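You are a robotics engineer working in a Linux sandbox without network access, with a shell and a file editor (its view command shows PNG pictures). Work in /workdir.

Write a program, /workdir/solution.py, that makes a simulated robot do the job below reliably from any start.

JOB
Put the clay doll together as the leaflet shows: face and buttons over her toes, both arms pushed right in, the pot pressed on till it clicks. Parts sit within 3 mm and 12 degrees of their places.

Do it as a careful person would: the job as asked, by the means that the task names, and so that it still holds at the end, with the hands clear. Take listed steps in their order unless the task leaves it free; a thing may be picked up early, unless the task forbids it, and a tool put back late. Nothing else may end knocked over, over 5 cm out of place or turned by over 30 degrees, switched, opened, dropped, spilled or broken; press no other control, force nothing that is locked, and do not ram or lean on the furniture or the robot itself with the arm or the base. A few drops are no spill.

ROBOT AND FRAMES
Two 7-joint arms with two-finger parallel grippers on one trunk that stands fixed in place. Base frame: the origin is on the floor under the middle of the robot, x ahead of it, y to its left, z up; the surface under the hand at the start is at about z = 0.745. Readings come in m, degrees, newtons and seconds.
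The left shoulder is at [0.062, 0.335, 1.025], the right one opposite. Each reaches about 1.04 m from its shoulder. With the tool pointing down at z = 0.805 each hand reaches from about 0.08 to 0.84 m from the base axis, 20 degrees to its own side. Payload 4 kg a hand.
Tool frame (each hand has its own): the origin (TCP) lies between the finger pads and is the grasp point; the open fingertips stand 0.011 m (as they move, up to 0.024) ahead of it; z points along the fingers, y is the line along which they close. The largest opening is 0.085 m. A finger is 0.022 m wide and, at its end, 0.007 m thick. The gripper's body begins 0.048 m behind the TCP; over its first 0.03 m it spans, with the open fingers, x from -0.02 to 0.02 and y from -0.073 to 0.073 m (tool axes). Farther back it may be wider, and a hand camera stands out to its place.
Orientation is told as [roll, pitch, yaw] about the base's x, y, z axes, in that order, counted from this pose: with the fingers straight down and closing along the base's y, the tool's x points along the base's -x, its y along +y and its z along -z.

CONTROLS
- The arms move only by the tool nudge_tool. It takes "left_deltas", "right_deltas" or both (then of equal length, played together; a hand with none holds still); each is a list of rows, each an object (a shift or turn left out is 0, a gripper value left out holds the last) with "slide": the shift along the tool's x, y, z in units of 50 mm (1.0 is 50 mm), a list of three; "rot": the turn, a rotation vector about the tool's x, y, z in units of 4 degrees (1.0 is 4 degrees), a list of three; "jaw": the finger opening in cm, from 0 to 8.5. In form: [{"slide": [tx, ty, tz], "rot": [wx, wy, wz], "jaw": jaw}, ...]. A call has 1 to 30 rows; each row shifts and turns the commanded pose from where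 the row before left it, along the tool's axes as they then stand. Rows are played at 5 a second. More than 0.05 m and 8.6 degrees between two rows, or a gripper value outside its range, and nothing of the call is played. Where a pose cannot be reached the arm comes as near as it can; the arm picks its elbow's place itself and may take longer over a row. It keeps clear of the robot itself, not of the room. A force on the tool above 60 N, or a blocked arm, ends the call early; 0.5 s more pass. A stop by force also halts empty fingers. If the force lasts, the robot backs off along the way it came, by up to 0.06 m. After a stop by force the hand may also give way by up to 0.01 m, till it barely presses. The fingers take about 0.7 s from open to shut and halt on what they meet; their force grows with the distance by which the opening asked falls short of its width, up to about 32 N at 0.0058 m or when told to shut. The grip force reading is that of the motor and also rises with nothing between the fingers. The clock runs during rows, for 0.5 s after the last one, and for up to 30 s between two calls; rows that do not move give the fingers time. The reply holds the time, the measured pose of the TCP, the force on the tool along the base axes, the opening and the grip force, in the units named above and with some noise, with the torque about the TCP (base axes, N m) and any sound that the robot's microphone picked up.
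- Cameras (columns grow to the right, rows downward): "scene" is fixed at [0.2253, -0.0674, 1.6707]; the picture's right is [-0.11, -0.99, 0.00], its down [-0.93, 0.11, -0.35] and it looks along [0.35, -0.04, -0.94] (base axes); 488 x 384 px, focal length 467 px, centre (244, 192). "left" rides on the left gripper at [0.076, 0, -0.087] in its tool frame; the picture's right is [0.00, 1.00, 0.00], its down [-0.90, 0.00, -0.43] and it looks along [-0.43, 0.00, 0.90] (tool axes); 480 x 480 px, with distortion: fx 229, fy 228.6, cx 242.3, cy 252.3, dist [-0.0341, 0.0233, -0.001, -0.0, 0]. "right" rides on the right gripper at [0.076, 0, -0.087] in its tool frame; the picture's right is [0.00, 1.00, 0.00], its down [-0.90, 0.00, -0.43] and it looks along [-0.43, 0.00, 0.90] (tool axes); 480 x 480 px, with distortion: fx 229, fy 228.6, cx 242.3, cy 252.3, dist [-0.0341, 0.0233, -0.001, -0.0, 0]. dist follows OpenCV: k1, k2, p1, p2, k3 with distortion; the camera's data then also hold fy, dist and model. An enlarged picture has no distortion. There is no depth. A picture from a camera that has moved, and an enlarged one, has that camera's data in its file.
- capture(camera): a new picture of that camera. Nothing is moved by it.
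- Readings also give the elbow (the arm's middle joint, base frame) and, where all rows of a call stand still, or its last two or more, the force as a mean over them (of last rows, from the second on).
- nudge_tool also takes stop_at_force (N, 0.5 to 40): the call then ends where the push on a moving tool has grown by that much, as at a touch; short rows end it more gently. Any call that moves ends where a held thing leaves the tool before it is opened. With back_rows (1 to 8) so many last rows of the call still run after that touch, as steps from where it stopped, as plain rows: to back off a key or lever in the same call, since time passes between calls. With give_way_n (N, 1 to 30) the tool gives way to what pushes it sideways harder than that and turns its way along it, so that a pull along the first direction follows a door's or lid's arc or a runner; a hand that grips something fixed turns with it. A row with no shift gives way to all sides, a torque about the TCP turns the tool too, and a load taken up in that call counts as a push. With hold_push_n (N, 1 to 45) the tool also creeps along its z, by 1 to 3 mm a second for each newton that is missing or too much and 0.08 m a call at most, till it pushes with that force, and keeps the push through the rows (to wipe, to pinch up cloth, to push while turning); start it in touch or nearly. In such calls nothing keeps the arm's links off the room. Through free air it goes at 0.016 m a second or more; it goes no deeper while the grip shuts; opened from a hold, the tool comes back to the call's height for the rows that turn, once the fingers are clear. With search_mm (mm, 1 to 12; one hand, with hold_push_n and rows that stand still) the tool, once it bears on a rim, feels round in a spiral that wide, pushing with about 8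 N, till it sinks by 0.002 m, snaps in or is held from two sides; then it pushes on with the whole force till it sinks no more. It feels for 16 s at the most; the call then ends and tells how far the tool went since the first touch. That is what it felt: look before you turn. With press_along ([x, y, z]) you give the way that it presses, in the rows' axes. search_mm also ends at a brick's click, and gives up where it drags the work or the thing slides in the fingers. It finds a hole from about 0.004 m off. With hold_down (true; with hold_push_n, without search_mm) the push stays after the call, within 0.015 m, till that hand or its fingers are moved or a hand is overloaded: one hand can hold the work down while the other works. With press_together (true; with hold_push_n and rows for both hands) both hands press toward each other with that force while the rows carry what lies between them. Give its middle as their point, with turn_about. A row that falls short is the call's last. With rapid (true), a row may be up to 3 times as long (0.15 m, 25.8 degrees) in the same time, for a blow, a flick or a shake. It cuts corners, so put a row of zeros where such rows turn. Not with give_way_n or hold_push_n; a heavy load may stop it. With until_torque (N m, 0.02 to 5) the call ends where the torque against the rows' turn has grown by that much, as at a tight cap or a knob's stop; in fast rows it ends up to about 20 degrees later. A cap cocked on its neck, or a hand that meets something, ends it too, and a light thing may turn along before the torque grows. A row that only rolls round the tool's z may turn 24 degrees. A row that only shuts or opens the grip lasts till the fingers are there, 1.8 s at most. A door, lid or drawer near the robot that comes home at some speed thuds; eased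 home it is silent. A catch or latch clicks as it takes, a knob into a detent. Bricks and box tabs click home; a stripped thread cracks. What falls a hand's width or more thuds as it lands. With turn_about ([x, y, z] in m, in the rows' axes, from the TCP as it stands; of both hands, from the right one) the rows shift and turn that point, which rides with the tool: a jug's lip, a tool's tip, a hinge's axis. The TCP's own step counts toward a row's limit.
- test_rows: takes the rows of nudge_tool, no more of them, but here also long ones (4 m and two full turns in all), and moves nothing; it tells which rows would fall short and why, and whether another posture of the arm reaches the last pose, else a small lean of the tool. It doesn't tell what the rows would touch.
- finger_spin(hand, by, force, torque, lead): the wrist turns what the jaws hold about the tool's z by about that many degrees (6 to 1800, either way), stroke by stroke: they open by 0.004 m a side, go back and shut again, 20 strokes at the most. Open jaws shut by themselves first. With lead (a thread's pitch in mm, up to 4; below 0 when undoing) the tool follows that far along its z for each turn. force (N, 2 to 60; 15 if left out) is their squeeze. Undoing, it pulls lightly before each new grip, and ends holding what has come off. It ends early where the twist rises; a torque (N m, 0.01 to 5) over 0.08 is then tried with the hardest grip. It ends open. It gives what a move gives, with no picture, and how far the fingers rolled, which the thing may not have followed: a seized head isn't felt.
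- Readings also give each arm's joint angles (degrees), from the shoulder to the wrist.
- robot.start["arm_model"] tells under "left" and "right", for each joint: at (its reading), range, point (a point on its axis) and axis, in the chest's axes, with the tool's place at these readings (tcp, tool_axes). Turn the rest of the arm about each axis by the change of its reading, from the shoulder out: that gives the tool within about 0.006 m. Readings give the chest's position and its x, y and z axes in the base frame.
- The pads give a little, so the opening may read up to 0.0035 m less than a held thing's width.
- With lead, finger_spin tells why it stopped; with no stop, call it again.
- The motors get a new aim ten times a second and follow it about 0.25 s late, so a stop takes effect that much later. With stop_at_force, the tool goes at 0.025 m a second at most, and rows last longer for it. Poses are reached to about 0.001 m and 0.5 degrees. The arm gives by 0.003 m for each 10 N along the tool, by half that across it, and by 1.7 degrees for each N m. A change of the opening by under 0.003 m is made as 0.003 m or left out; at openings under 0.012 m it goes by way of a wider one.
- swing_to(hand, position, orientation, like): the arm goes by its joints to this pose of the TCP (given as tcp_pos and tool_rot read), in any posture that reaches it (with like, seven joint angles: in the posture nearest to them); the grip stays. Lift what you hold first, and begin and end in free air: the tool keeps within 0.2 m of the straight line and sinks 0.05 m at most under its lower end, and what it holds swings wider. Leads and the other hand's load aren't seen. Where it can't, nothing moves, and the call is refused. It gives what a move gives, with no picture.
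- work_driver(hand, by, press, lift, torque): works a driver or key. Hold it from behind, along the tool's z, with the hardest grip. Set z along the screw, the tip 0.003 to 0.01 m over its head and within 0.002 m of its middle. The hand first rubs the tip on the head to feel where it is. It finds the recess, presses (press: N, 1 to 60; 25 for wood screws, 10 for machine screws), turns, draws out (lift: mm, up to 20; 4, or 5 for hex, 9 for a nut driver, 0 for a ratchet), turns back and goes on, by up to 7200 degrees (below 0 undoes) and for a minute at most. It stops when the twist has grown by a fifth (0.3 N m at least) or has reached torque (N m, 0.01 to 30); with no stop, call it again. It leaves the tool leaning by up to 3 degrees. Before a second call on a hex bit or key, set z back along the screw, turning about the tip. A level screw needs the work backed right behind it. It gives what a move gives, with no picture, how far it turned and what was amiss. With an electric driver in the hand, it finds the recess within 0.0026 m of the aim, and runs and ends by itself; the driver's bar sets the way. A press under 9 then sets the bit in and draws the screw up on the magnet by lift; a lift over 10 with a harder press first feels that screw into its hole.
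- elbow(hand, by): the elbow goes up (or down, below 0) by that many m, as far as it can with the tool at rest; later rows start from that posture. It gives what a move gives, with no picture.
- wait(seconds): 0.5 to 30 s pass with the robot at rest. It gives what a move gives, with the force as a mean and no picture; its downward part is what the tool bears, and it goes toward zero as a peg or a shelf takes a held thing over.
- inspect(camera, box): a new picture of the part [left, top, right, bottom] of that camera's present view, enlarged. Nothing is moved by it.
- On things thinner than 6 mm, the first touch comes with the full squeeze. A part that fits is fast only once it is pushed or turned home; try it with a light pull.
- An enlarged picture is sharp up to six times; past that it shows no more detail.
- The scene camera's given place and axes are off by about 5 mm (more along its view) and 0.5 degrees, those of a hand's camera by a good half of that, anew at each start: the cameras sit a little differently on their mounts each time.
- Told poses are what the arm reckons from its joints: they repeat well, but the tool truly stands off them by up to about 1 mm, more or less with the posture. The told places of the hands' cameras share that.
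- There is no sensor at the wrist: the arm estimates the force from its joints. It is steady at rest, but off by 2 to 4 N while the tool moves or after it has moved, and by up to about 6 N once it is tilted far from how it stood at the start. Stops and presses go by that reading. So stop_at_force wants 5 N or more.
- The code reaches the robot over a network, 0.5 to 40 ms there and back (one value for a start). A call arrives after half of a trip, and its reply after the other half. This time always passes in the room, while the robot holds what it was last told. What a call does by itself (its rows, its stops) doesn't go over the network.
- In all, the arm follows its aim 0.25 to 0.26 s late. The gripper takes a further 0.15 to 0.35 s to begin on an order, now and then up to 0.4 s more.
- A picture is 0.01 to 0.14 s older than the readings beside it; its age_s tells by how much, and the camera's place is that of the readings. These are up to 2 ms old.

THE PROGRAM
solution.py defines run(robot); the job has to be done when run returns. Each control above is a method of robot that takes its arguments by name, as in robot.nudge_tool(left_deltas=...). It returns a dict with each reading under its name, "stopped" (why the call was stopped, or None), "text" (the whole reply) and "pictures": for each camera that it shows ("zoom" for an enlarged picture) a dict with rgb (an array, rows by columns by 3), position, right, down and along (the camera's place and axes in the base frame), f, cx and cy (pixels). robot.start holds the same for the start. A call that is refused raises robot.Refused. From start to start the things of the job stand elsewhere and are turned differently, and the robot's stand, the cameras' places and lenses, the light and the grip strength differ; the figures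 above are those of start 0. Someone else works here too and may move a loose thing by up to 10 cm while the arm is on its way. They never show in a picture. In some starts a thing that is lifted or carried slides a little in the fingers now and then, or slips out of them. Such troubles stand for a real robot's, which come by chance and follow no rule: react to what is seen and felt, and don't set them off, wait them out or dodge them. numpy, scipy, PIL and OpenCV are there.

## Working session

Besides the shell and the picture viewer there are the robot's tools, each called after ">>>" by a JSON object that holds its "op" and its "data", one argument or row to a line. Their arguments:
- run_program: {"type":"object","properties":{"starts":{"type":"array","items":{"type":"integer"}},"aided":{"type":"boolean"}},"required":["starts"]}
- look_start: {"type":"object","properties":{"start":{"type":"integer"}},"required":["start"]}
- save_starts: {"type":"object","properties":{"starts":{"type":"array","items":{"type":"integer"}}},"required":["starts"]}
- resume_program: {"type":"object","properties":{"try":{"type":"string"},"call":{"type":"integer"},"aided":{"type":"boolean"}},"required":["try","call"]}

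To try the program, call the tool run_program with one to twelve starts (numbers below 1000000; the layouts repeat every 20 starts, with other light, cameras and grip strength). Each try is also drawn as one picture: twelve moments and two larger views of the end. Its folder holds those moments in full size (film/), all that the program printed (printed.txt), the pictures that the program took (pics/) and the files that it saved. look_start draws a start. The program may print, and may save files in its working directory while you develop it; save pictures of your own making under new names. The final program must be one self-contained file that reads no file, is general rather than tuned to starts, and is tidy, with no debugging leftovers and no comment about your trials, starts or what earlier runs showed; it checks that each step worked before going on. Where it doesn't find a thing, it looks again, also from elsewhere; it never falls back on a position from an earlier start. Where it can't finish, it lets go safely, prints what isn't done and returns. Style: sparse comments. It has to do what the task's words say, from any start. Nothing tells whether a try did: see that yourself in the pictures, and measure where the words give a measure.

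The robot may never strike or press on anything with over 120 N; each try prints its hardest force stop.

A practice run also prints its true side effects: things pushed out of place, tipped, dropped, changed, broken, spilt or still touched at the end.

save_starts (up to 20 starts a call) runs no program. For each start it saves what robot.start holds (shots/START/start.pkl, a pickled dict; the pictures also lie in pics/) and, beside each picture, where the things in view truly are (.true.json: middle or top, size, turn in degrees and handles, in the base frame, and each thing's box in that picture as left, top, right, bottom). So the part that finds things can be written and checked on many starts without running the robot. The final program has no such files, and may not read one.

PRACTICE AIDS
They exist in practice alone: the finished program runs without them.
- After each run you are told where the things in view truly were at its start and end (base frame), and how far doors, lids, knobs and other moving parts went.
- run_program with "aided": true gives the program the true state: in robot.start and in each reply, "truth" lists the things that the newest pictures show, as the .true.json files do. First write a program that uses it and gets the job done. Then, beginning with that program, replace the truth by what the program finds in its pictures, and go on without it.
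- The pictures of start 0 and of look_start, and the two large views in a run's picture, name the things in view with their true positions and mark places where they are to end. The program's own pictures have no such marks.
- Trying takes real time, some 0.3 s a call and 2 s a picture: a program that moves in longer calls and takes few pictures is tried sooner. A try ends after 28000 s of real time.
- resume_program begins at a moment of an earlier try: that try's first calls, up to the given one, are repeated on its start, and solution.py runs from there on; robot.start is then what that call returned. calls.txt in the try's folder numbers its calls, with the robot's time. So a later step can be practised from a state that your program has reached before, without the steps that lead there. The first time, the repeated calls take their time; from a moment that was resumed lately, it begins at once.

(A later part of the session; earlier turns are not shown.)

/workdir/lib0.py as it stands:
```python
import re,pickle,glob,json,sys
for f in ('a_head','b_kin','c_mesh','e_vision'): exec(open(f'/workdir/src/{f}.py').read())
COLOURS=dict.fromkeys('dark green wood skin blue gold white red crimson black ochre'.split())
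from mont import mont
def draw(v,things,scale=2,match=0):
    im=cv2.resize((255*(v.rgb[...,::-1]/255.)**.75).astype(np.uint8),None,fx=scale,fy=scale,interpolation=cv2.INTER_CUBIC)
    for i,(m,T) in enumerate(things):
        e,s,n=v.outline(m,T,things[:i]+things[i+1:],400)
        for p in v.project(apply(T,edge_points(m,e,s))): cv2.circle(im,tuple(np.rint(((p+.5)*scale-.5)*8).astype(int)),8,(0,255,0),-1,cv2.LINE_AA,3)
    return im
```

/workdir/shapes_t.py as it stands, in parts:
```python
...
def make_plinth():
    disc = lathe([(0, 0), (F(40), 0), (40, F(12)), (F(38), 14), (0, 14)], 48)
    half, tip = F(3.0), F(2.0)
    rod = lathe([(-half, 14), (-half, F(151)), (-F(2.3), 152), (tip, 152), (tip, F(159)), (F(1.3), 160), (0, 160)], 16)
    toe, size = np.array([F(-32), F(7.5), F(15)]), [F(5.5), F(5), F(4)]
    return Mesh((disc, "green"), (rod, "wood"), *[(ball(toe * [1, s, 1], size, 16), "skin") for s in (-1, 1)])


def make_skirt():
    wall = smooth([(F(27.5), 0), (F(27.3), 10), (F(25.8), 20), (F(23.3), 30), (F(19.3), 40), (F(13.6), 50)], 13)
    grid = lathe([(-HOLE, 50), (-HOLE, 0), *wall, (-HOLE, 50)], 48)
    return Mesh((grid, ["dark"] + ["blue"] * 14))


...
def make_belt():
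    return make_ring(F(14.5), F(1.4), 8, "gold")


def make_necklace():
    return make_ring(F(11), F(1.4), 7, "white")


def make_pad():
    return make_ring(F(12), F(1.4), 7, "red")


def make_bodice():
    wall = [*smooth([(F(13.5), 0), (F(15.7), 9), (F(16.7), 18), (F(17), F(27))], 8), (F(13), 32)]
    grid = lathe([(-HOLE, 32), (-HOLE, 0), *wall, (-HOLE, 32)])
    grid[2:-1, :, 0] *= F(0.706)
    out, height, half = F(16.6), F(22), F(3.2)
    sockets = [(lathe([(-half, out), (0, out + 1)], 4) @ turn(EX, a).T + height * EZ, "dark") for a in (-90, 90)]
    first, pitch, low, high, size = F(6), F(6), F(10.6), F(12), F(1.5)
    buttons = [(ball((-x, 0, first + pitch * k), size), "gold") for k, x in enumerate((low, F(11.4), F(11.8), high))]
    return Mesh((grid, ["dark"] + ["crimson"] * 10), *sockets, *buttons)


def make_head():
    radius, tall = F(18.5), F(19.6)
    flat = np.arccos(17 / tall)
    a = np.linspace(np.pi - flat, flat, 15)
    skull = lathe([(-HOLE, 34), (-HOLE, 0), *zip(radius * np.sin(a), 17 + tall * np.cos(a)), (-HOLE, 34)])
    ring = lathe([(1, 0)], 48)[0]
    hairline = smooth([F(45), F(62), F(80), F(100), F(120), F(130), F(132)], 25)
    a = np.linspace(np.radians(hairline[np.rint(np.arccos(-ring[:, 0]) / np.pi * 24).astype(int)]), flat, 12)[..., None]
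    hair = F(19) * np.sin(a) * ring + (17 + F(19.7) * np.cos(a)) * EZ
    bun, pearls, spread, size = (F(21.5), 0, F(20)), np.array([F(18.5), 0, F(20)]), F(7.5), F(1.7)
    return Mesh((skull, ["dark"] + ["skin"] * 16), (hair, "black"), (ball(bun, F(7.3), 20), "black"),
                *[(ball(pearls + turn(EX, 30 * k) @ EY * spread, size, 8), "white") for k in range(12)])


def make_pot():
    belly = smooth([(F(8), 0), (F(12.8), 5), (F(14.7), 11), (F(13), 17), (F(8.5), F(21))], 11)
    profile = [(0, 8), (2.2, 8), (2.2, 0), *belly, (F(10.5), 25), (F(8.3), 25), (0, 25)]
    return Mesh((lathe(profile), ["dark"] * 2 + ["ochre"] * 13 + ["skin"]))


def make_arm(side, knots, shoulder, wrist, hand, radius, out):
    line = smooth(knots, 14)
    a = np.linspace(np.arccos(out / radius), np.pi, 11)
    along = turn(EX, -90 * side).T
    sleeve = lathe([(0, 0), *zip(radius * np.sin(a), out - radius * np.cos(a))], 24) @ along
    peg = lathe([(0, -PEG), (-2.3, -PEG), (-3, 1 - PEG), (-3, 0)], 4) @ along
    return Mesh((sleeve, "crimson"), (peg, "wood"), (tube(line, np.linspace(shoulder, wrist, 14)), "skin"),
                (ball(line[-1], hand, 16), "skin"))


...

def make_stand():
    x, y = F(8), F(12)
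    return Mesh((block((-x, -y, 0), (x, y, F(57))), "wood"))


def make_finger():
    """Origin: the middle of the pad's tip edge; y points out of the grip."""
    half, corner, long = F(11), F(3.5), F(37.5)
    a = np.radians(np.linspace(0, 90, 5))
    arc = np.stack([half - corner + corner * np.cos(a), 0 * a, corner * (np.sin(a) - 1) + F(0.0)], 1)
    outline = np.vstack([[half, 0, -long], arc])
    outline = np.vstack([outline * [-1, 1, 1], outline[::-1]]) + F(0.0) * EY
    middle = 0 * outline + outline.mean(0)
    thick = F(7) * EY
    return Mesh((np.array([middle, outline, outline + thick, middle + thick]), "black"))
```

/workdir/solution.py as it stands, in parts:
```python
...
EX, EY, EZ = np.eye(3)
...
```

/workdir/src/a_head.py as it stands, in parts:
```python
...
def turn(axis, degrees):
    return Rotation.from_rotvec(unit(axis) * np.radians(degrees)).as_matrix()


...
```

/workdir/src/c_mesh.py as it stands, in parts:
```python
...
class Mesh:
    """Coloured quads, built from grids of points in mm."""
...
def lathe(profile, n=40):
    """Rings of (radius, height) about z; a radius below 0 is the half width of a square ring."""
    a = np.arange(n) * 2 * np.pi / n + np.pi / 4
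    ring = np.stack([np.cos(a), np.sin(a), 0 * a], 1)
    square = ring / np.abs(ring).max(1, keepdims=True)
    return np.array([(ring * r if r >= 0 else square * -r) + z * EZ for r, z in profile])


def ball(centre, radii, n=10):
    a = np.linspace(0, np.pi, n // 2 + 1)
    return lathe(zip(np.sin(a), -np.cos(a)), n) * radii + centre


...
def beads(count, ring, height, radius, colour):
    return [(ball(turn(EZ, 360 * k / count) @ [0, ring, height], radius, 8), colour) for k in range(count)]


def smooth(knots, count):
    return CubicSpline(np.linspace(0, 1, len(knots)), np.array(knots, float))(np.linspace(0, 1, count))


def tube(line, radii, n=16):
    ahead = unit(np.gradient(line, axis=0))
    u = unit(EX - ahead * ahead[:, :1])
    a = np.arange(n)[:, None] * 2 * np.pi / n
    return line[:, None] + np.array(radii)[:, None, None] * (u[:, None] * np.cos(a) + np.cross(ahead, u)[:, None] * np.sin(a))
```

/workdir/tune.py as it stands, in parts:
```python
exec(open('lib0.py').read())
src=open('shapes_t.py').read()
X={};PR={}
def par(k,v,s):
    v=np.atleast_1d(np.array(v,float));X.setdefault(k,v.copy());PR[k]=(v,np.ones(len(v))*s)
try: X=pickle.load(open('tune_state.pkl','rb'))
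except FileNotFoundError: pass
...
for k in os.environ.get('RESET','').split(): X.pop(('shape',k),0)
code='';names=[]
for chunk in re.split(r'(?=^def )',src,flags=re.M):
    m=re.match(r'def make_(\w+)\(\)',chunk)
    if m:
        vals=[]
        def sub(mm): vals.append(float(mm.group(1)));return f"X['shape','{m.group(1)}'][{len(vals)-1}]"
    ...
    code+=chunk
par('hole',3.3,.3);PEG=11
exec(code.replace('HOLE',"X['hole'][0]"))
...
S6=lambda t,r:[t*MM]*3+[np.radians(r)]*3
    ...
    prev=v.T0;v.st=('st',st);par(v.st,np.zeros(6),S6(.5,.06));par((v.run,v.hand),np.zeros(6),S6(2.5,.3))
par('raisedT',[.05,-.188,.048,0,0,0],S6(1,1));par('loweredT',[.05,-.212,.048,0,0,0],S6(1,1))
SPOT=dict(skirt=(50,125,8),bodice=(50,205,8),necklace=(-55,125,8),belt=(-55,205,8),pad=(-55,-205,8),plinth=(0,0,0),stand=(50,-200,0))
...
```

View /tmp/a.png

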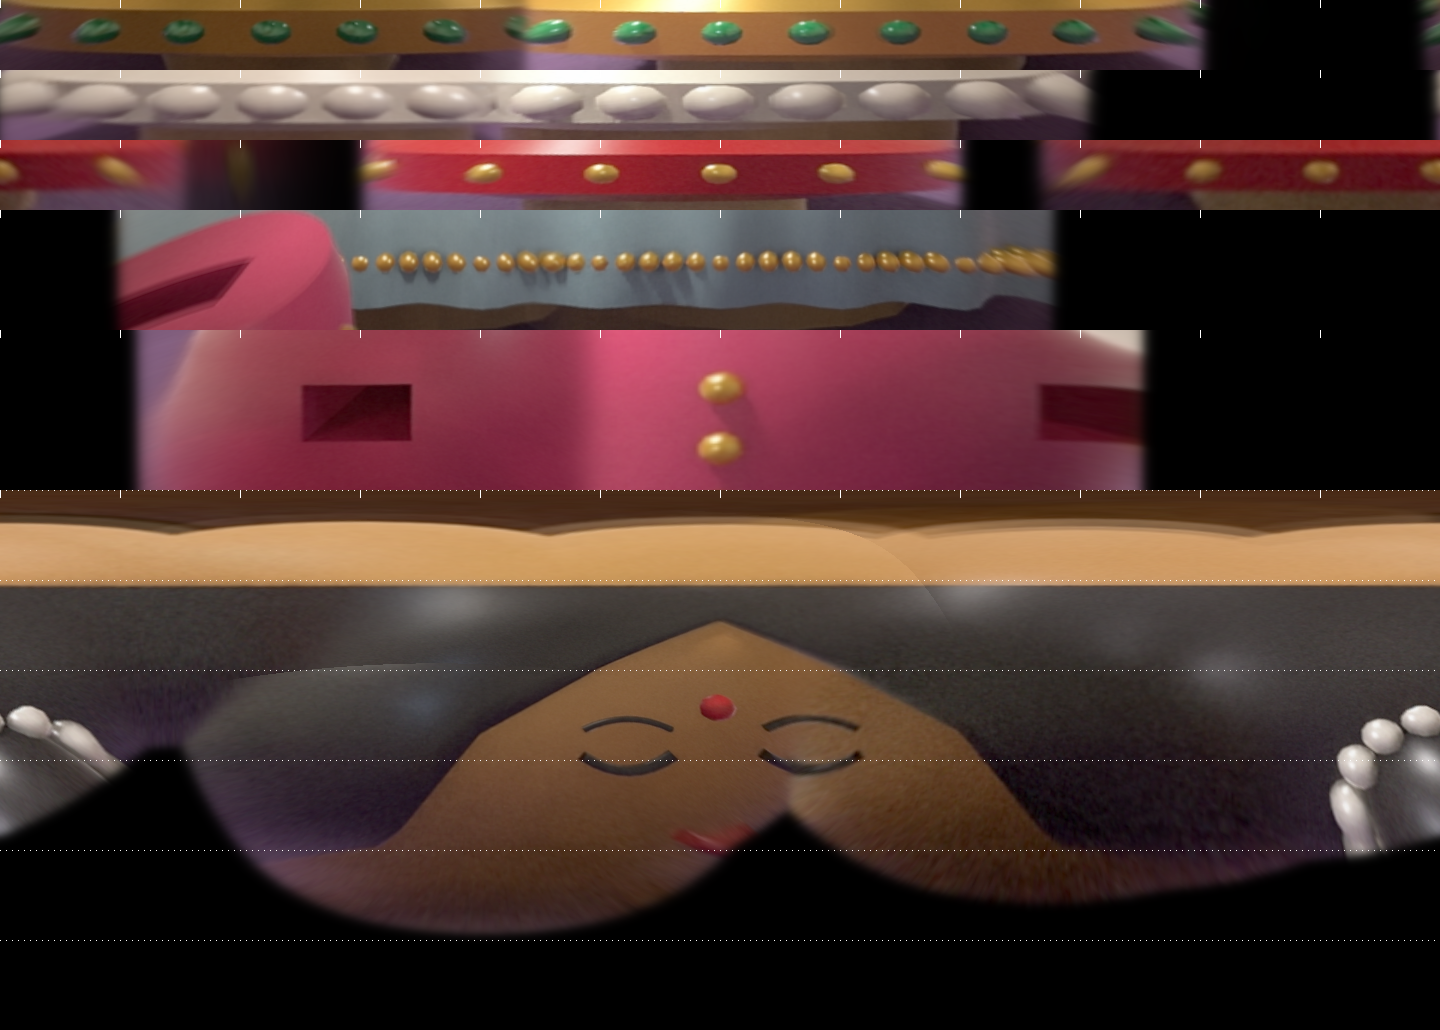

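```bash
cd /workdir; export OMP_NUM_THREADS=1 OPENBLAS_NUM_THREADS=1; python3 - <<'E'
s=open('shapes_t.py').read()
def rep(a,b):
    global s
    assert a in s,a
    s=s.replace(a,b)
rep('''(-half, F(151)), (-F(2.3), 152), (tip, 152)''','''(-half, F(152.2)), (-F(2.2), 153), (tip, 153)''')
rep('(0, 0), (F(40), 0), (40, F(12))','(0, 0), (F(39), 0), (40, 1.5), (40, F(12))')
rep('''    return Mesh((grid, ["dark"] + ["blue"] * 14))''','''    pleats = np.cos(12 * np.arctan2(grid[2, :, 1], grid[2, :, 0])) * smooth([F(0.6), F(0.3), F(0)], 13)[:, None]
    grid[2:-1, :, :2] *= 1 + (pleats / wall[:, :1])[..., None]
    return Mesh((grid, ["dark"] + ["blue"] * 14))''')
rep('*wall, (-HOLE, 50)], 48)','*wall, (-HOLE, 50)], 72)')
rep('8, "gold")','8, "gold", *beads(16, F(14.3), 4, F(1.3), "green"))')
rep('7, "white")','7, "white", *beads(16, F(9.9), 3.5, F(2.0), "white"))')
rep('F(12), F(1.4), 7, "red")','F(12.5), F(1.4), 7, "red", *beads(12, F(12.1), 3.5, F(1.0), "gold"))')
rep('F(16.6), F(22), F(3.2)','F(16.6), F(22), F(2.8)');rep('F(0.706)','F(0.76)');rep('(F(17), F(27))','(F(17), F(26))')
rep('''    first, pitch, low, high, size = F(6), F(6), F(10.6), F(12), F(1.5)
    buttons = [(ball((-x, 0, first + pitch * k), size), "gold") for k, x in enumerate((low, F(11.4), F(11.8), high))]''','''    size = F(1.6)
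    buttons = [(ball((-x, 0, 6 + 6 * k), size), "gold") for k, x in enumerate((F(11.3), F(12.2), F(12.6), F(12.8)))]''')
a=s.index('def make_head');b=s.index('def make_pot')
s=s[:a]+'''def make_head():
    radius, tall = F(18.8), F(19.6)
    flat = np.arccos(17 / tall)
    a = np.linspace(np.pi - flat, flat, 15)
    skull = lathe([(-HOLE, 34), (-HOLE, 0), *zip(radius * np.sin(a), 17 + tall * np.cos(a)), (-HOLE, 34)])
    ring = lathe([(1, 0)], 48)[0]
    hairline = np.interp(np.degrees(np.arccos(-ring[:, 0])), [0, 30, 60, 82.5, 105, 180], [F(43), F(59), F(81), F(115), F(123), F(132)])
    a = np.radians(np.linspace(hairline, F(31), 12))[..., None]
    hair = F(19.7) * np.sin(a) * ring + (F(17) + F(19.7) * np.cos(a)) * EZ
    pearls, spread, size = np.array([F(18.8), 0, F(19.3)]), F(7.6), F(1.5)
    return Mesh((skull, ["dark"] + ["skin"] * 16), (hair, "black"), (ball(pearls + F(3) * EX, F(7), 20), "black"),
                *[(ball(pearls + turn(EX, 30 * k) @ EY * spread, size, 8), "white") for k in range(12)])


'''+s[b:]
a=s.index('def make_arm');b=s.index('def make_stand')
s=s[:a]+'''def make_arm(side, knots, shoulder, wrist, hand):
    line = smooth(knots, 14)
    along = turn(EX, -90 * side).T
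    sleeve = lathe([(0, 0), (G(4.5), 0), (G(6.3), 2.5), (G(7), 6), (G(6.5), 9), (G(4.6), 12), (0, G(13.8))], 24) @ along
    half, long = G(2.5), G(10)
    peg = lathe([(0, -long), (0.6 - half, -long), (-half, 1 - long), (-half, 0)], 4) @ along
    return Mesh((sleeve, "crimson"), (peg, "wood"), (tube(line, np.linspace(shoulder, wrist, 14)), "skin"),
                (ball(line[-1], hand, 16), "skin"))


def make_raised():
    return make_arm(1, [(0, 7, F(0)), (0, F(17.3), 16), (0, F(17.3), 36), (0, F(9.3), F(57))], F(4.5), F(3.6), F(4.4))


def make_lowered():
    return make_arm(-1, [(F(0), -7, F(0)), (F(0), F(-13), -10), (F(-4.7), F(-15), -21), (F(-15.8), F(-11), F(-28))], F(4.5), F(3.6), F(4.4))


'''+s[b:]
rep('F(8), F(12)','F(9), F(13)');rep('F(11), F(3.5), F(37.5)','F(11), F(4.6), F(37.2)')
open('shapes_t.py','w').write(s)
s=open('tune.py').read()
rep("code='';names=[]","""code='';names=[]
gv=[]
def gsub(mm): gv.append(float(mm.group(1)));return f"X['hole'][{len(gv)}]"
src=re.sub(r'G\\((-?[\\d.]+)\\)',gsub,src)
if len(X.get('hole',[]))!=len(gv)+1: X.pop('hole',0)""")
rep("par('hole',3.3,.3)","par('hole',[3.3]+gv,1)")
rep("par('raisedT',[.05,-.188,.048,0,0,0],S6(1,1));par('loweredT',[.05,-.212,.048,0,0,0],S6(1,1))","par('raisedT',[.05,-.187,.0477,-.035,0,0],[2e-5,1e-4,3e-4,1e-3,.02,1e-3]);par('loweredT',[.05,-.213,.0477,.03,0,0],[2e-5,1e-4,3e-4,1e-3,1e-3,1e-3])")
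open('tune.py','w').write(s)
import pickle
X=pickle.load(open('tune_state.pkl','rb'));X.pop('raisedT');X.pop('loweredT');pickle.dump(X,open('tune_state.pkl','wb'))
E
RESET="plinth head bodice raised lowered" python3 tune.py "
for r in(1.5,1,1,.7,.7,.5,.5): step(r)
save();report()
show(['arms','head','fingers','bodice'],['01015'],.8,5,sel=[0,1,2,8,9,10,11,12,14,15,16,17,18])
import collections
C=collections.defaultdict(list);M={n:mk(n) for n in names}
for v in views:
    cam(v)
    for n,a in objs(v):
        T=opose(v,n,a)[0];P,F=M[n].scatter(1500);W=apply(T,P)
        ok=((M[n].normals[F]@T[:3,:3].T*unit(v.T[:3,3]-W)).sum(1)>.35)&v.inside(v.project(W));ok[ok]=~v.hidden(W[ok],[(M[q],opose(v,q,b)[0]) for q,b in objs(v)])
        for c,px in zip(M[n].colours[F[ok]],lookup(v.rgb,v.project(W[ok])) if ok.any() else []): C[list(COLOURS)[c]+('F' if n=='finger' else '')].append(px)
for c,p in C.items():
    h=cv2.cvtColor(np.array(p,np.float32)[None]/255,cv2.COLOR_RGB2HSV)[0];h[:,0]=(h[:,0]+110)%360-110;print(c,len(p),*np.percentile(h,[5,25,50,75,95],axis=0).T)
" | tail -38
```

```text
0.7 {'finger': '0.79/0.43', 'skirt': '0.87/0.80', 'bodice': '0.72/0.64', 'necklace': '0.77/0.67', 'belt': '0.85/0.78', 'plinth': '0.91/0.82', 'raised': '0.59/0.41', 'lowered': '0.71/0.49', 'stand': '0.92/0.64', 'head': '0.61/0.45', 'pot': '0.79/0.65', 'pad': '0.88/0.84'}
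0.5 {'finger': '0.79/0.42', 'skirt': '0.87/0.79', 'bodice': '0.72/0.65', 'necklace': '0.78/0.66', 'belt': '0.85/0.77', 'plinth': '0.91/0.83', 'raised': '0.59/0.42', 'lowered': '0.71/0.52', 'stand': '0.93/0.82', 'head': '0.64/0.53', 'pot': '0.80/0.66', 'pad': '0.89/0.84'}
0.5 {'finger': '0.79/0.42', 'skirt': '0.87/0.79', 'bodice': '0.73/0.65', 'necklace': '0.77/0.64', 'belt': '0.85/0.76', 'plinth': '0.91/0.82', 'raised': '0.59/0.44', 'lowered': '0.72/0.50', 'stand': '0.93/0.82', 'head': '0.62/0.48', 'pot': '0.79/0.66', 'pad': '0.89/0.84'}
('shape', 'plinth') [ 37.95  11.14  38.15   2.99   2.14 152.23   2.15 158.97   1.06 -33.66   7.    15.61   4.78   4.57   4.34]
('shape', 'skirt') [28.17 28.1  26.72 23.73 19.51 13.61  0.82  0.29 -0.01]
('shape', 'belt') [14.55  1.49 14.03  1.5 ]
('shape', 'necklace') [11.07  1.44 10.12  2.09]
('shape', 'pad') [12.56  1.53 11.98  1.19]
('shape', 'bodice') [13.73 15.55 16.61 16.86 24.93 13.05  0.77 16.48 21.73  2.84  1.62 11.62 12.07 11.97 11.65]
('shape', 'head') [ 19.04  19.27  42.1   57.24  79.45 116.26 119.3  135.85  30.39  19.8   16.72  19.1   19.15  18.4    7.46   1.05   2.91   6.87]
('shape', 'pot') [ 7.89 13.41 14.84 13.13  8.87 21.37 10.66  8.33]
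('shape', 'raised') [ 1.16 17.31 16.95  9.5  57.2   4.39  3.61  4.34]
('shape', 'lowered') [ -1.67  -2.02   0.27 -13.44  -4.99 -15.37 -15.9  -11.31 -27.9    4.35   3.84   4.53]
('shape', 'stand') [ 9.03 13.06 56.95]
('shape', 'finger') [10.89  4.68 37.13  0.19  0.02  6.6 ]
hole [ 3.32  4.86  6.36  6.87  6.17  4.16 13.4   2.5  10.  ]
('009_start11', 'left') [-0.21 -1.76  1.33  0.21  0.23 -0.14]
('009_start11', 'right') [ 2.02 -2.16 -2.26  0.22  0.04 -0.11]
('010_start15', 'left') [ 0.18 -0.23  1.11  0.1   0.15  0.09]
('010_start15', 'right') [ 2.56 -0.1  -1.49  0.11 -0.26  0.16]
('010_start16', 'left') [-0.75 -0.21  4.29  0.13 -0.11 -0.04]
('010_start16', 'right') [-0.56  1.27 -2.14  0.07 -0.31  0.23]
('003', 'left') [ 0.38  0.89 -4.64 -0.24  0.06 -0.09]
('003', 'right') [-0.51 -1.35  5.24  0.25  0.01  0.09]
raisedT [  49.98 -187.05   47.79   -2.     -0.19    0.06]
loweredT [  50.   -212.84   47.77    1.72    0.     -0.  ]
blackF 11574 [ 0.   20.   26.67 32.73 42.86] [0.1  0.17 0.23 0.28 0.38] [0.05 0.1  0.15 0.19 0.26]
dark 790 [-11.25  -3.    19.12  30.   161.57] [0.17 0.27 0.79 0.92 0.99] [0.09 0.16 0.23 0.38 0.56]
blue 4026 [ 30.   171.43 186.67 200.   215.  ] [0.07 0.11 0.14 0.16 0.21] [0.23 0.33 0.42 0.52 0.61]
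crimson 6656 [-17.24 -13.81 -11.84  -9.57  -3.08] [0.63 0.71 0.74 0.77 0.84] [0.24 0.36 0.46 0.6  0.8 ]
gold 4928 [20.   33.22 34.8  37.55 75.74] [0.04 0.38 0.72 0.75 0.8 ] [0.28 0.53 0.74 0.93 1.  ]
white 3654 [ 6.28 24.71 30.7  33.06 62.77] [0.07 0.18 0.22 0.23 0.26] [0.37 0.71 0.84 0.9  0.99]
green 7390 [ 77.14  99.55 105.88 111.15 118.54] [0.17 0.36 0.42 0.46 0.51] [0.12 0.2  0.38 0.45 0.58]
wood 7141 [21.82 25.5  27.27 29.19 31.53] [0.46 0.51 0.53 0.57 0.62] [0.23 0.31 0.38 0.46 0.62]
skin 11482 [13.33 25.   26.67 27.75 30.46] [0.28 0.64 0.68 0.72 0.77] [0.17 0.35 0.42 0.52 0.71]
black 1593 [-60.  -24.    7.5  20.   32. ] [0.09 0.18 0.24 0.32 0.5 ] [0.06 0.11 0.14 0.17 0.34]
ochre 5184 [20.   30.   32.31 35.13 37.62] [0.68 0.82 0.88 0.93 0.99] [0.24 0.36 0.47 0.74 0.84]
red 4502 [-5.08 -1.34 -0.47  0.    1.29] [0.74 0.8  0.82 0.85 0.88] [0.34 0.53 0.62 0.67 0.83]
```

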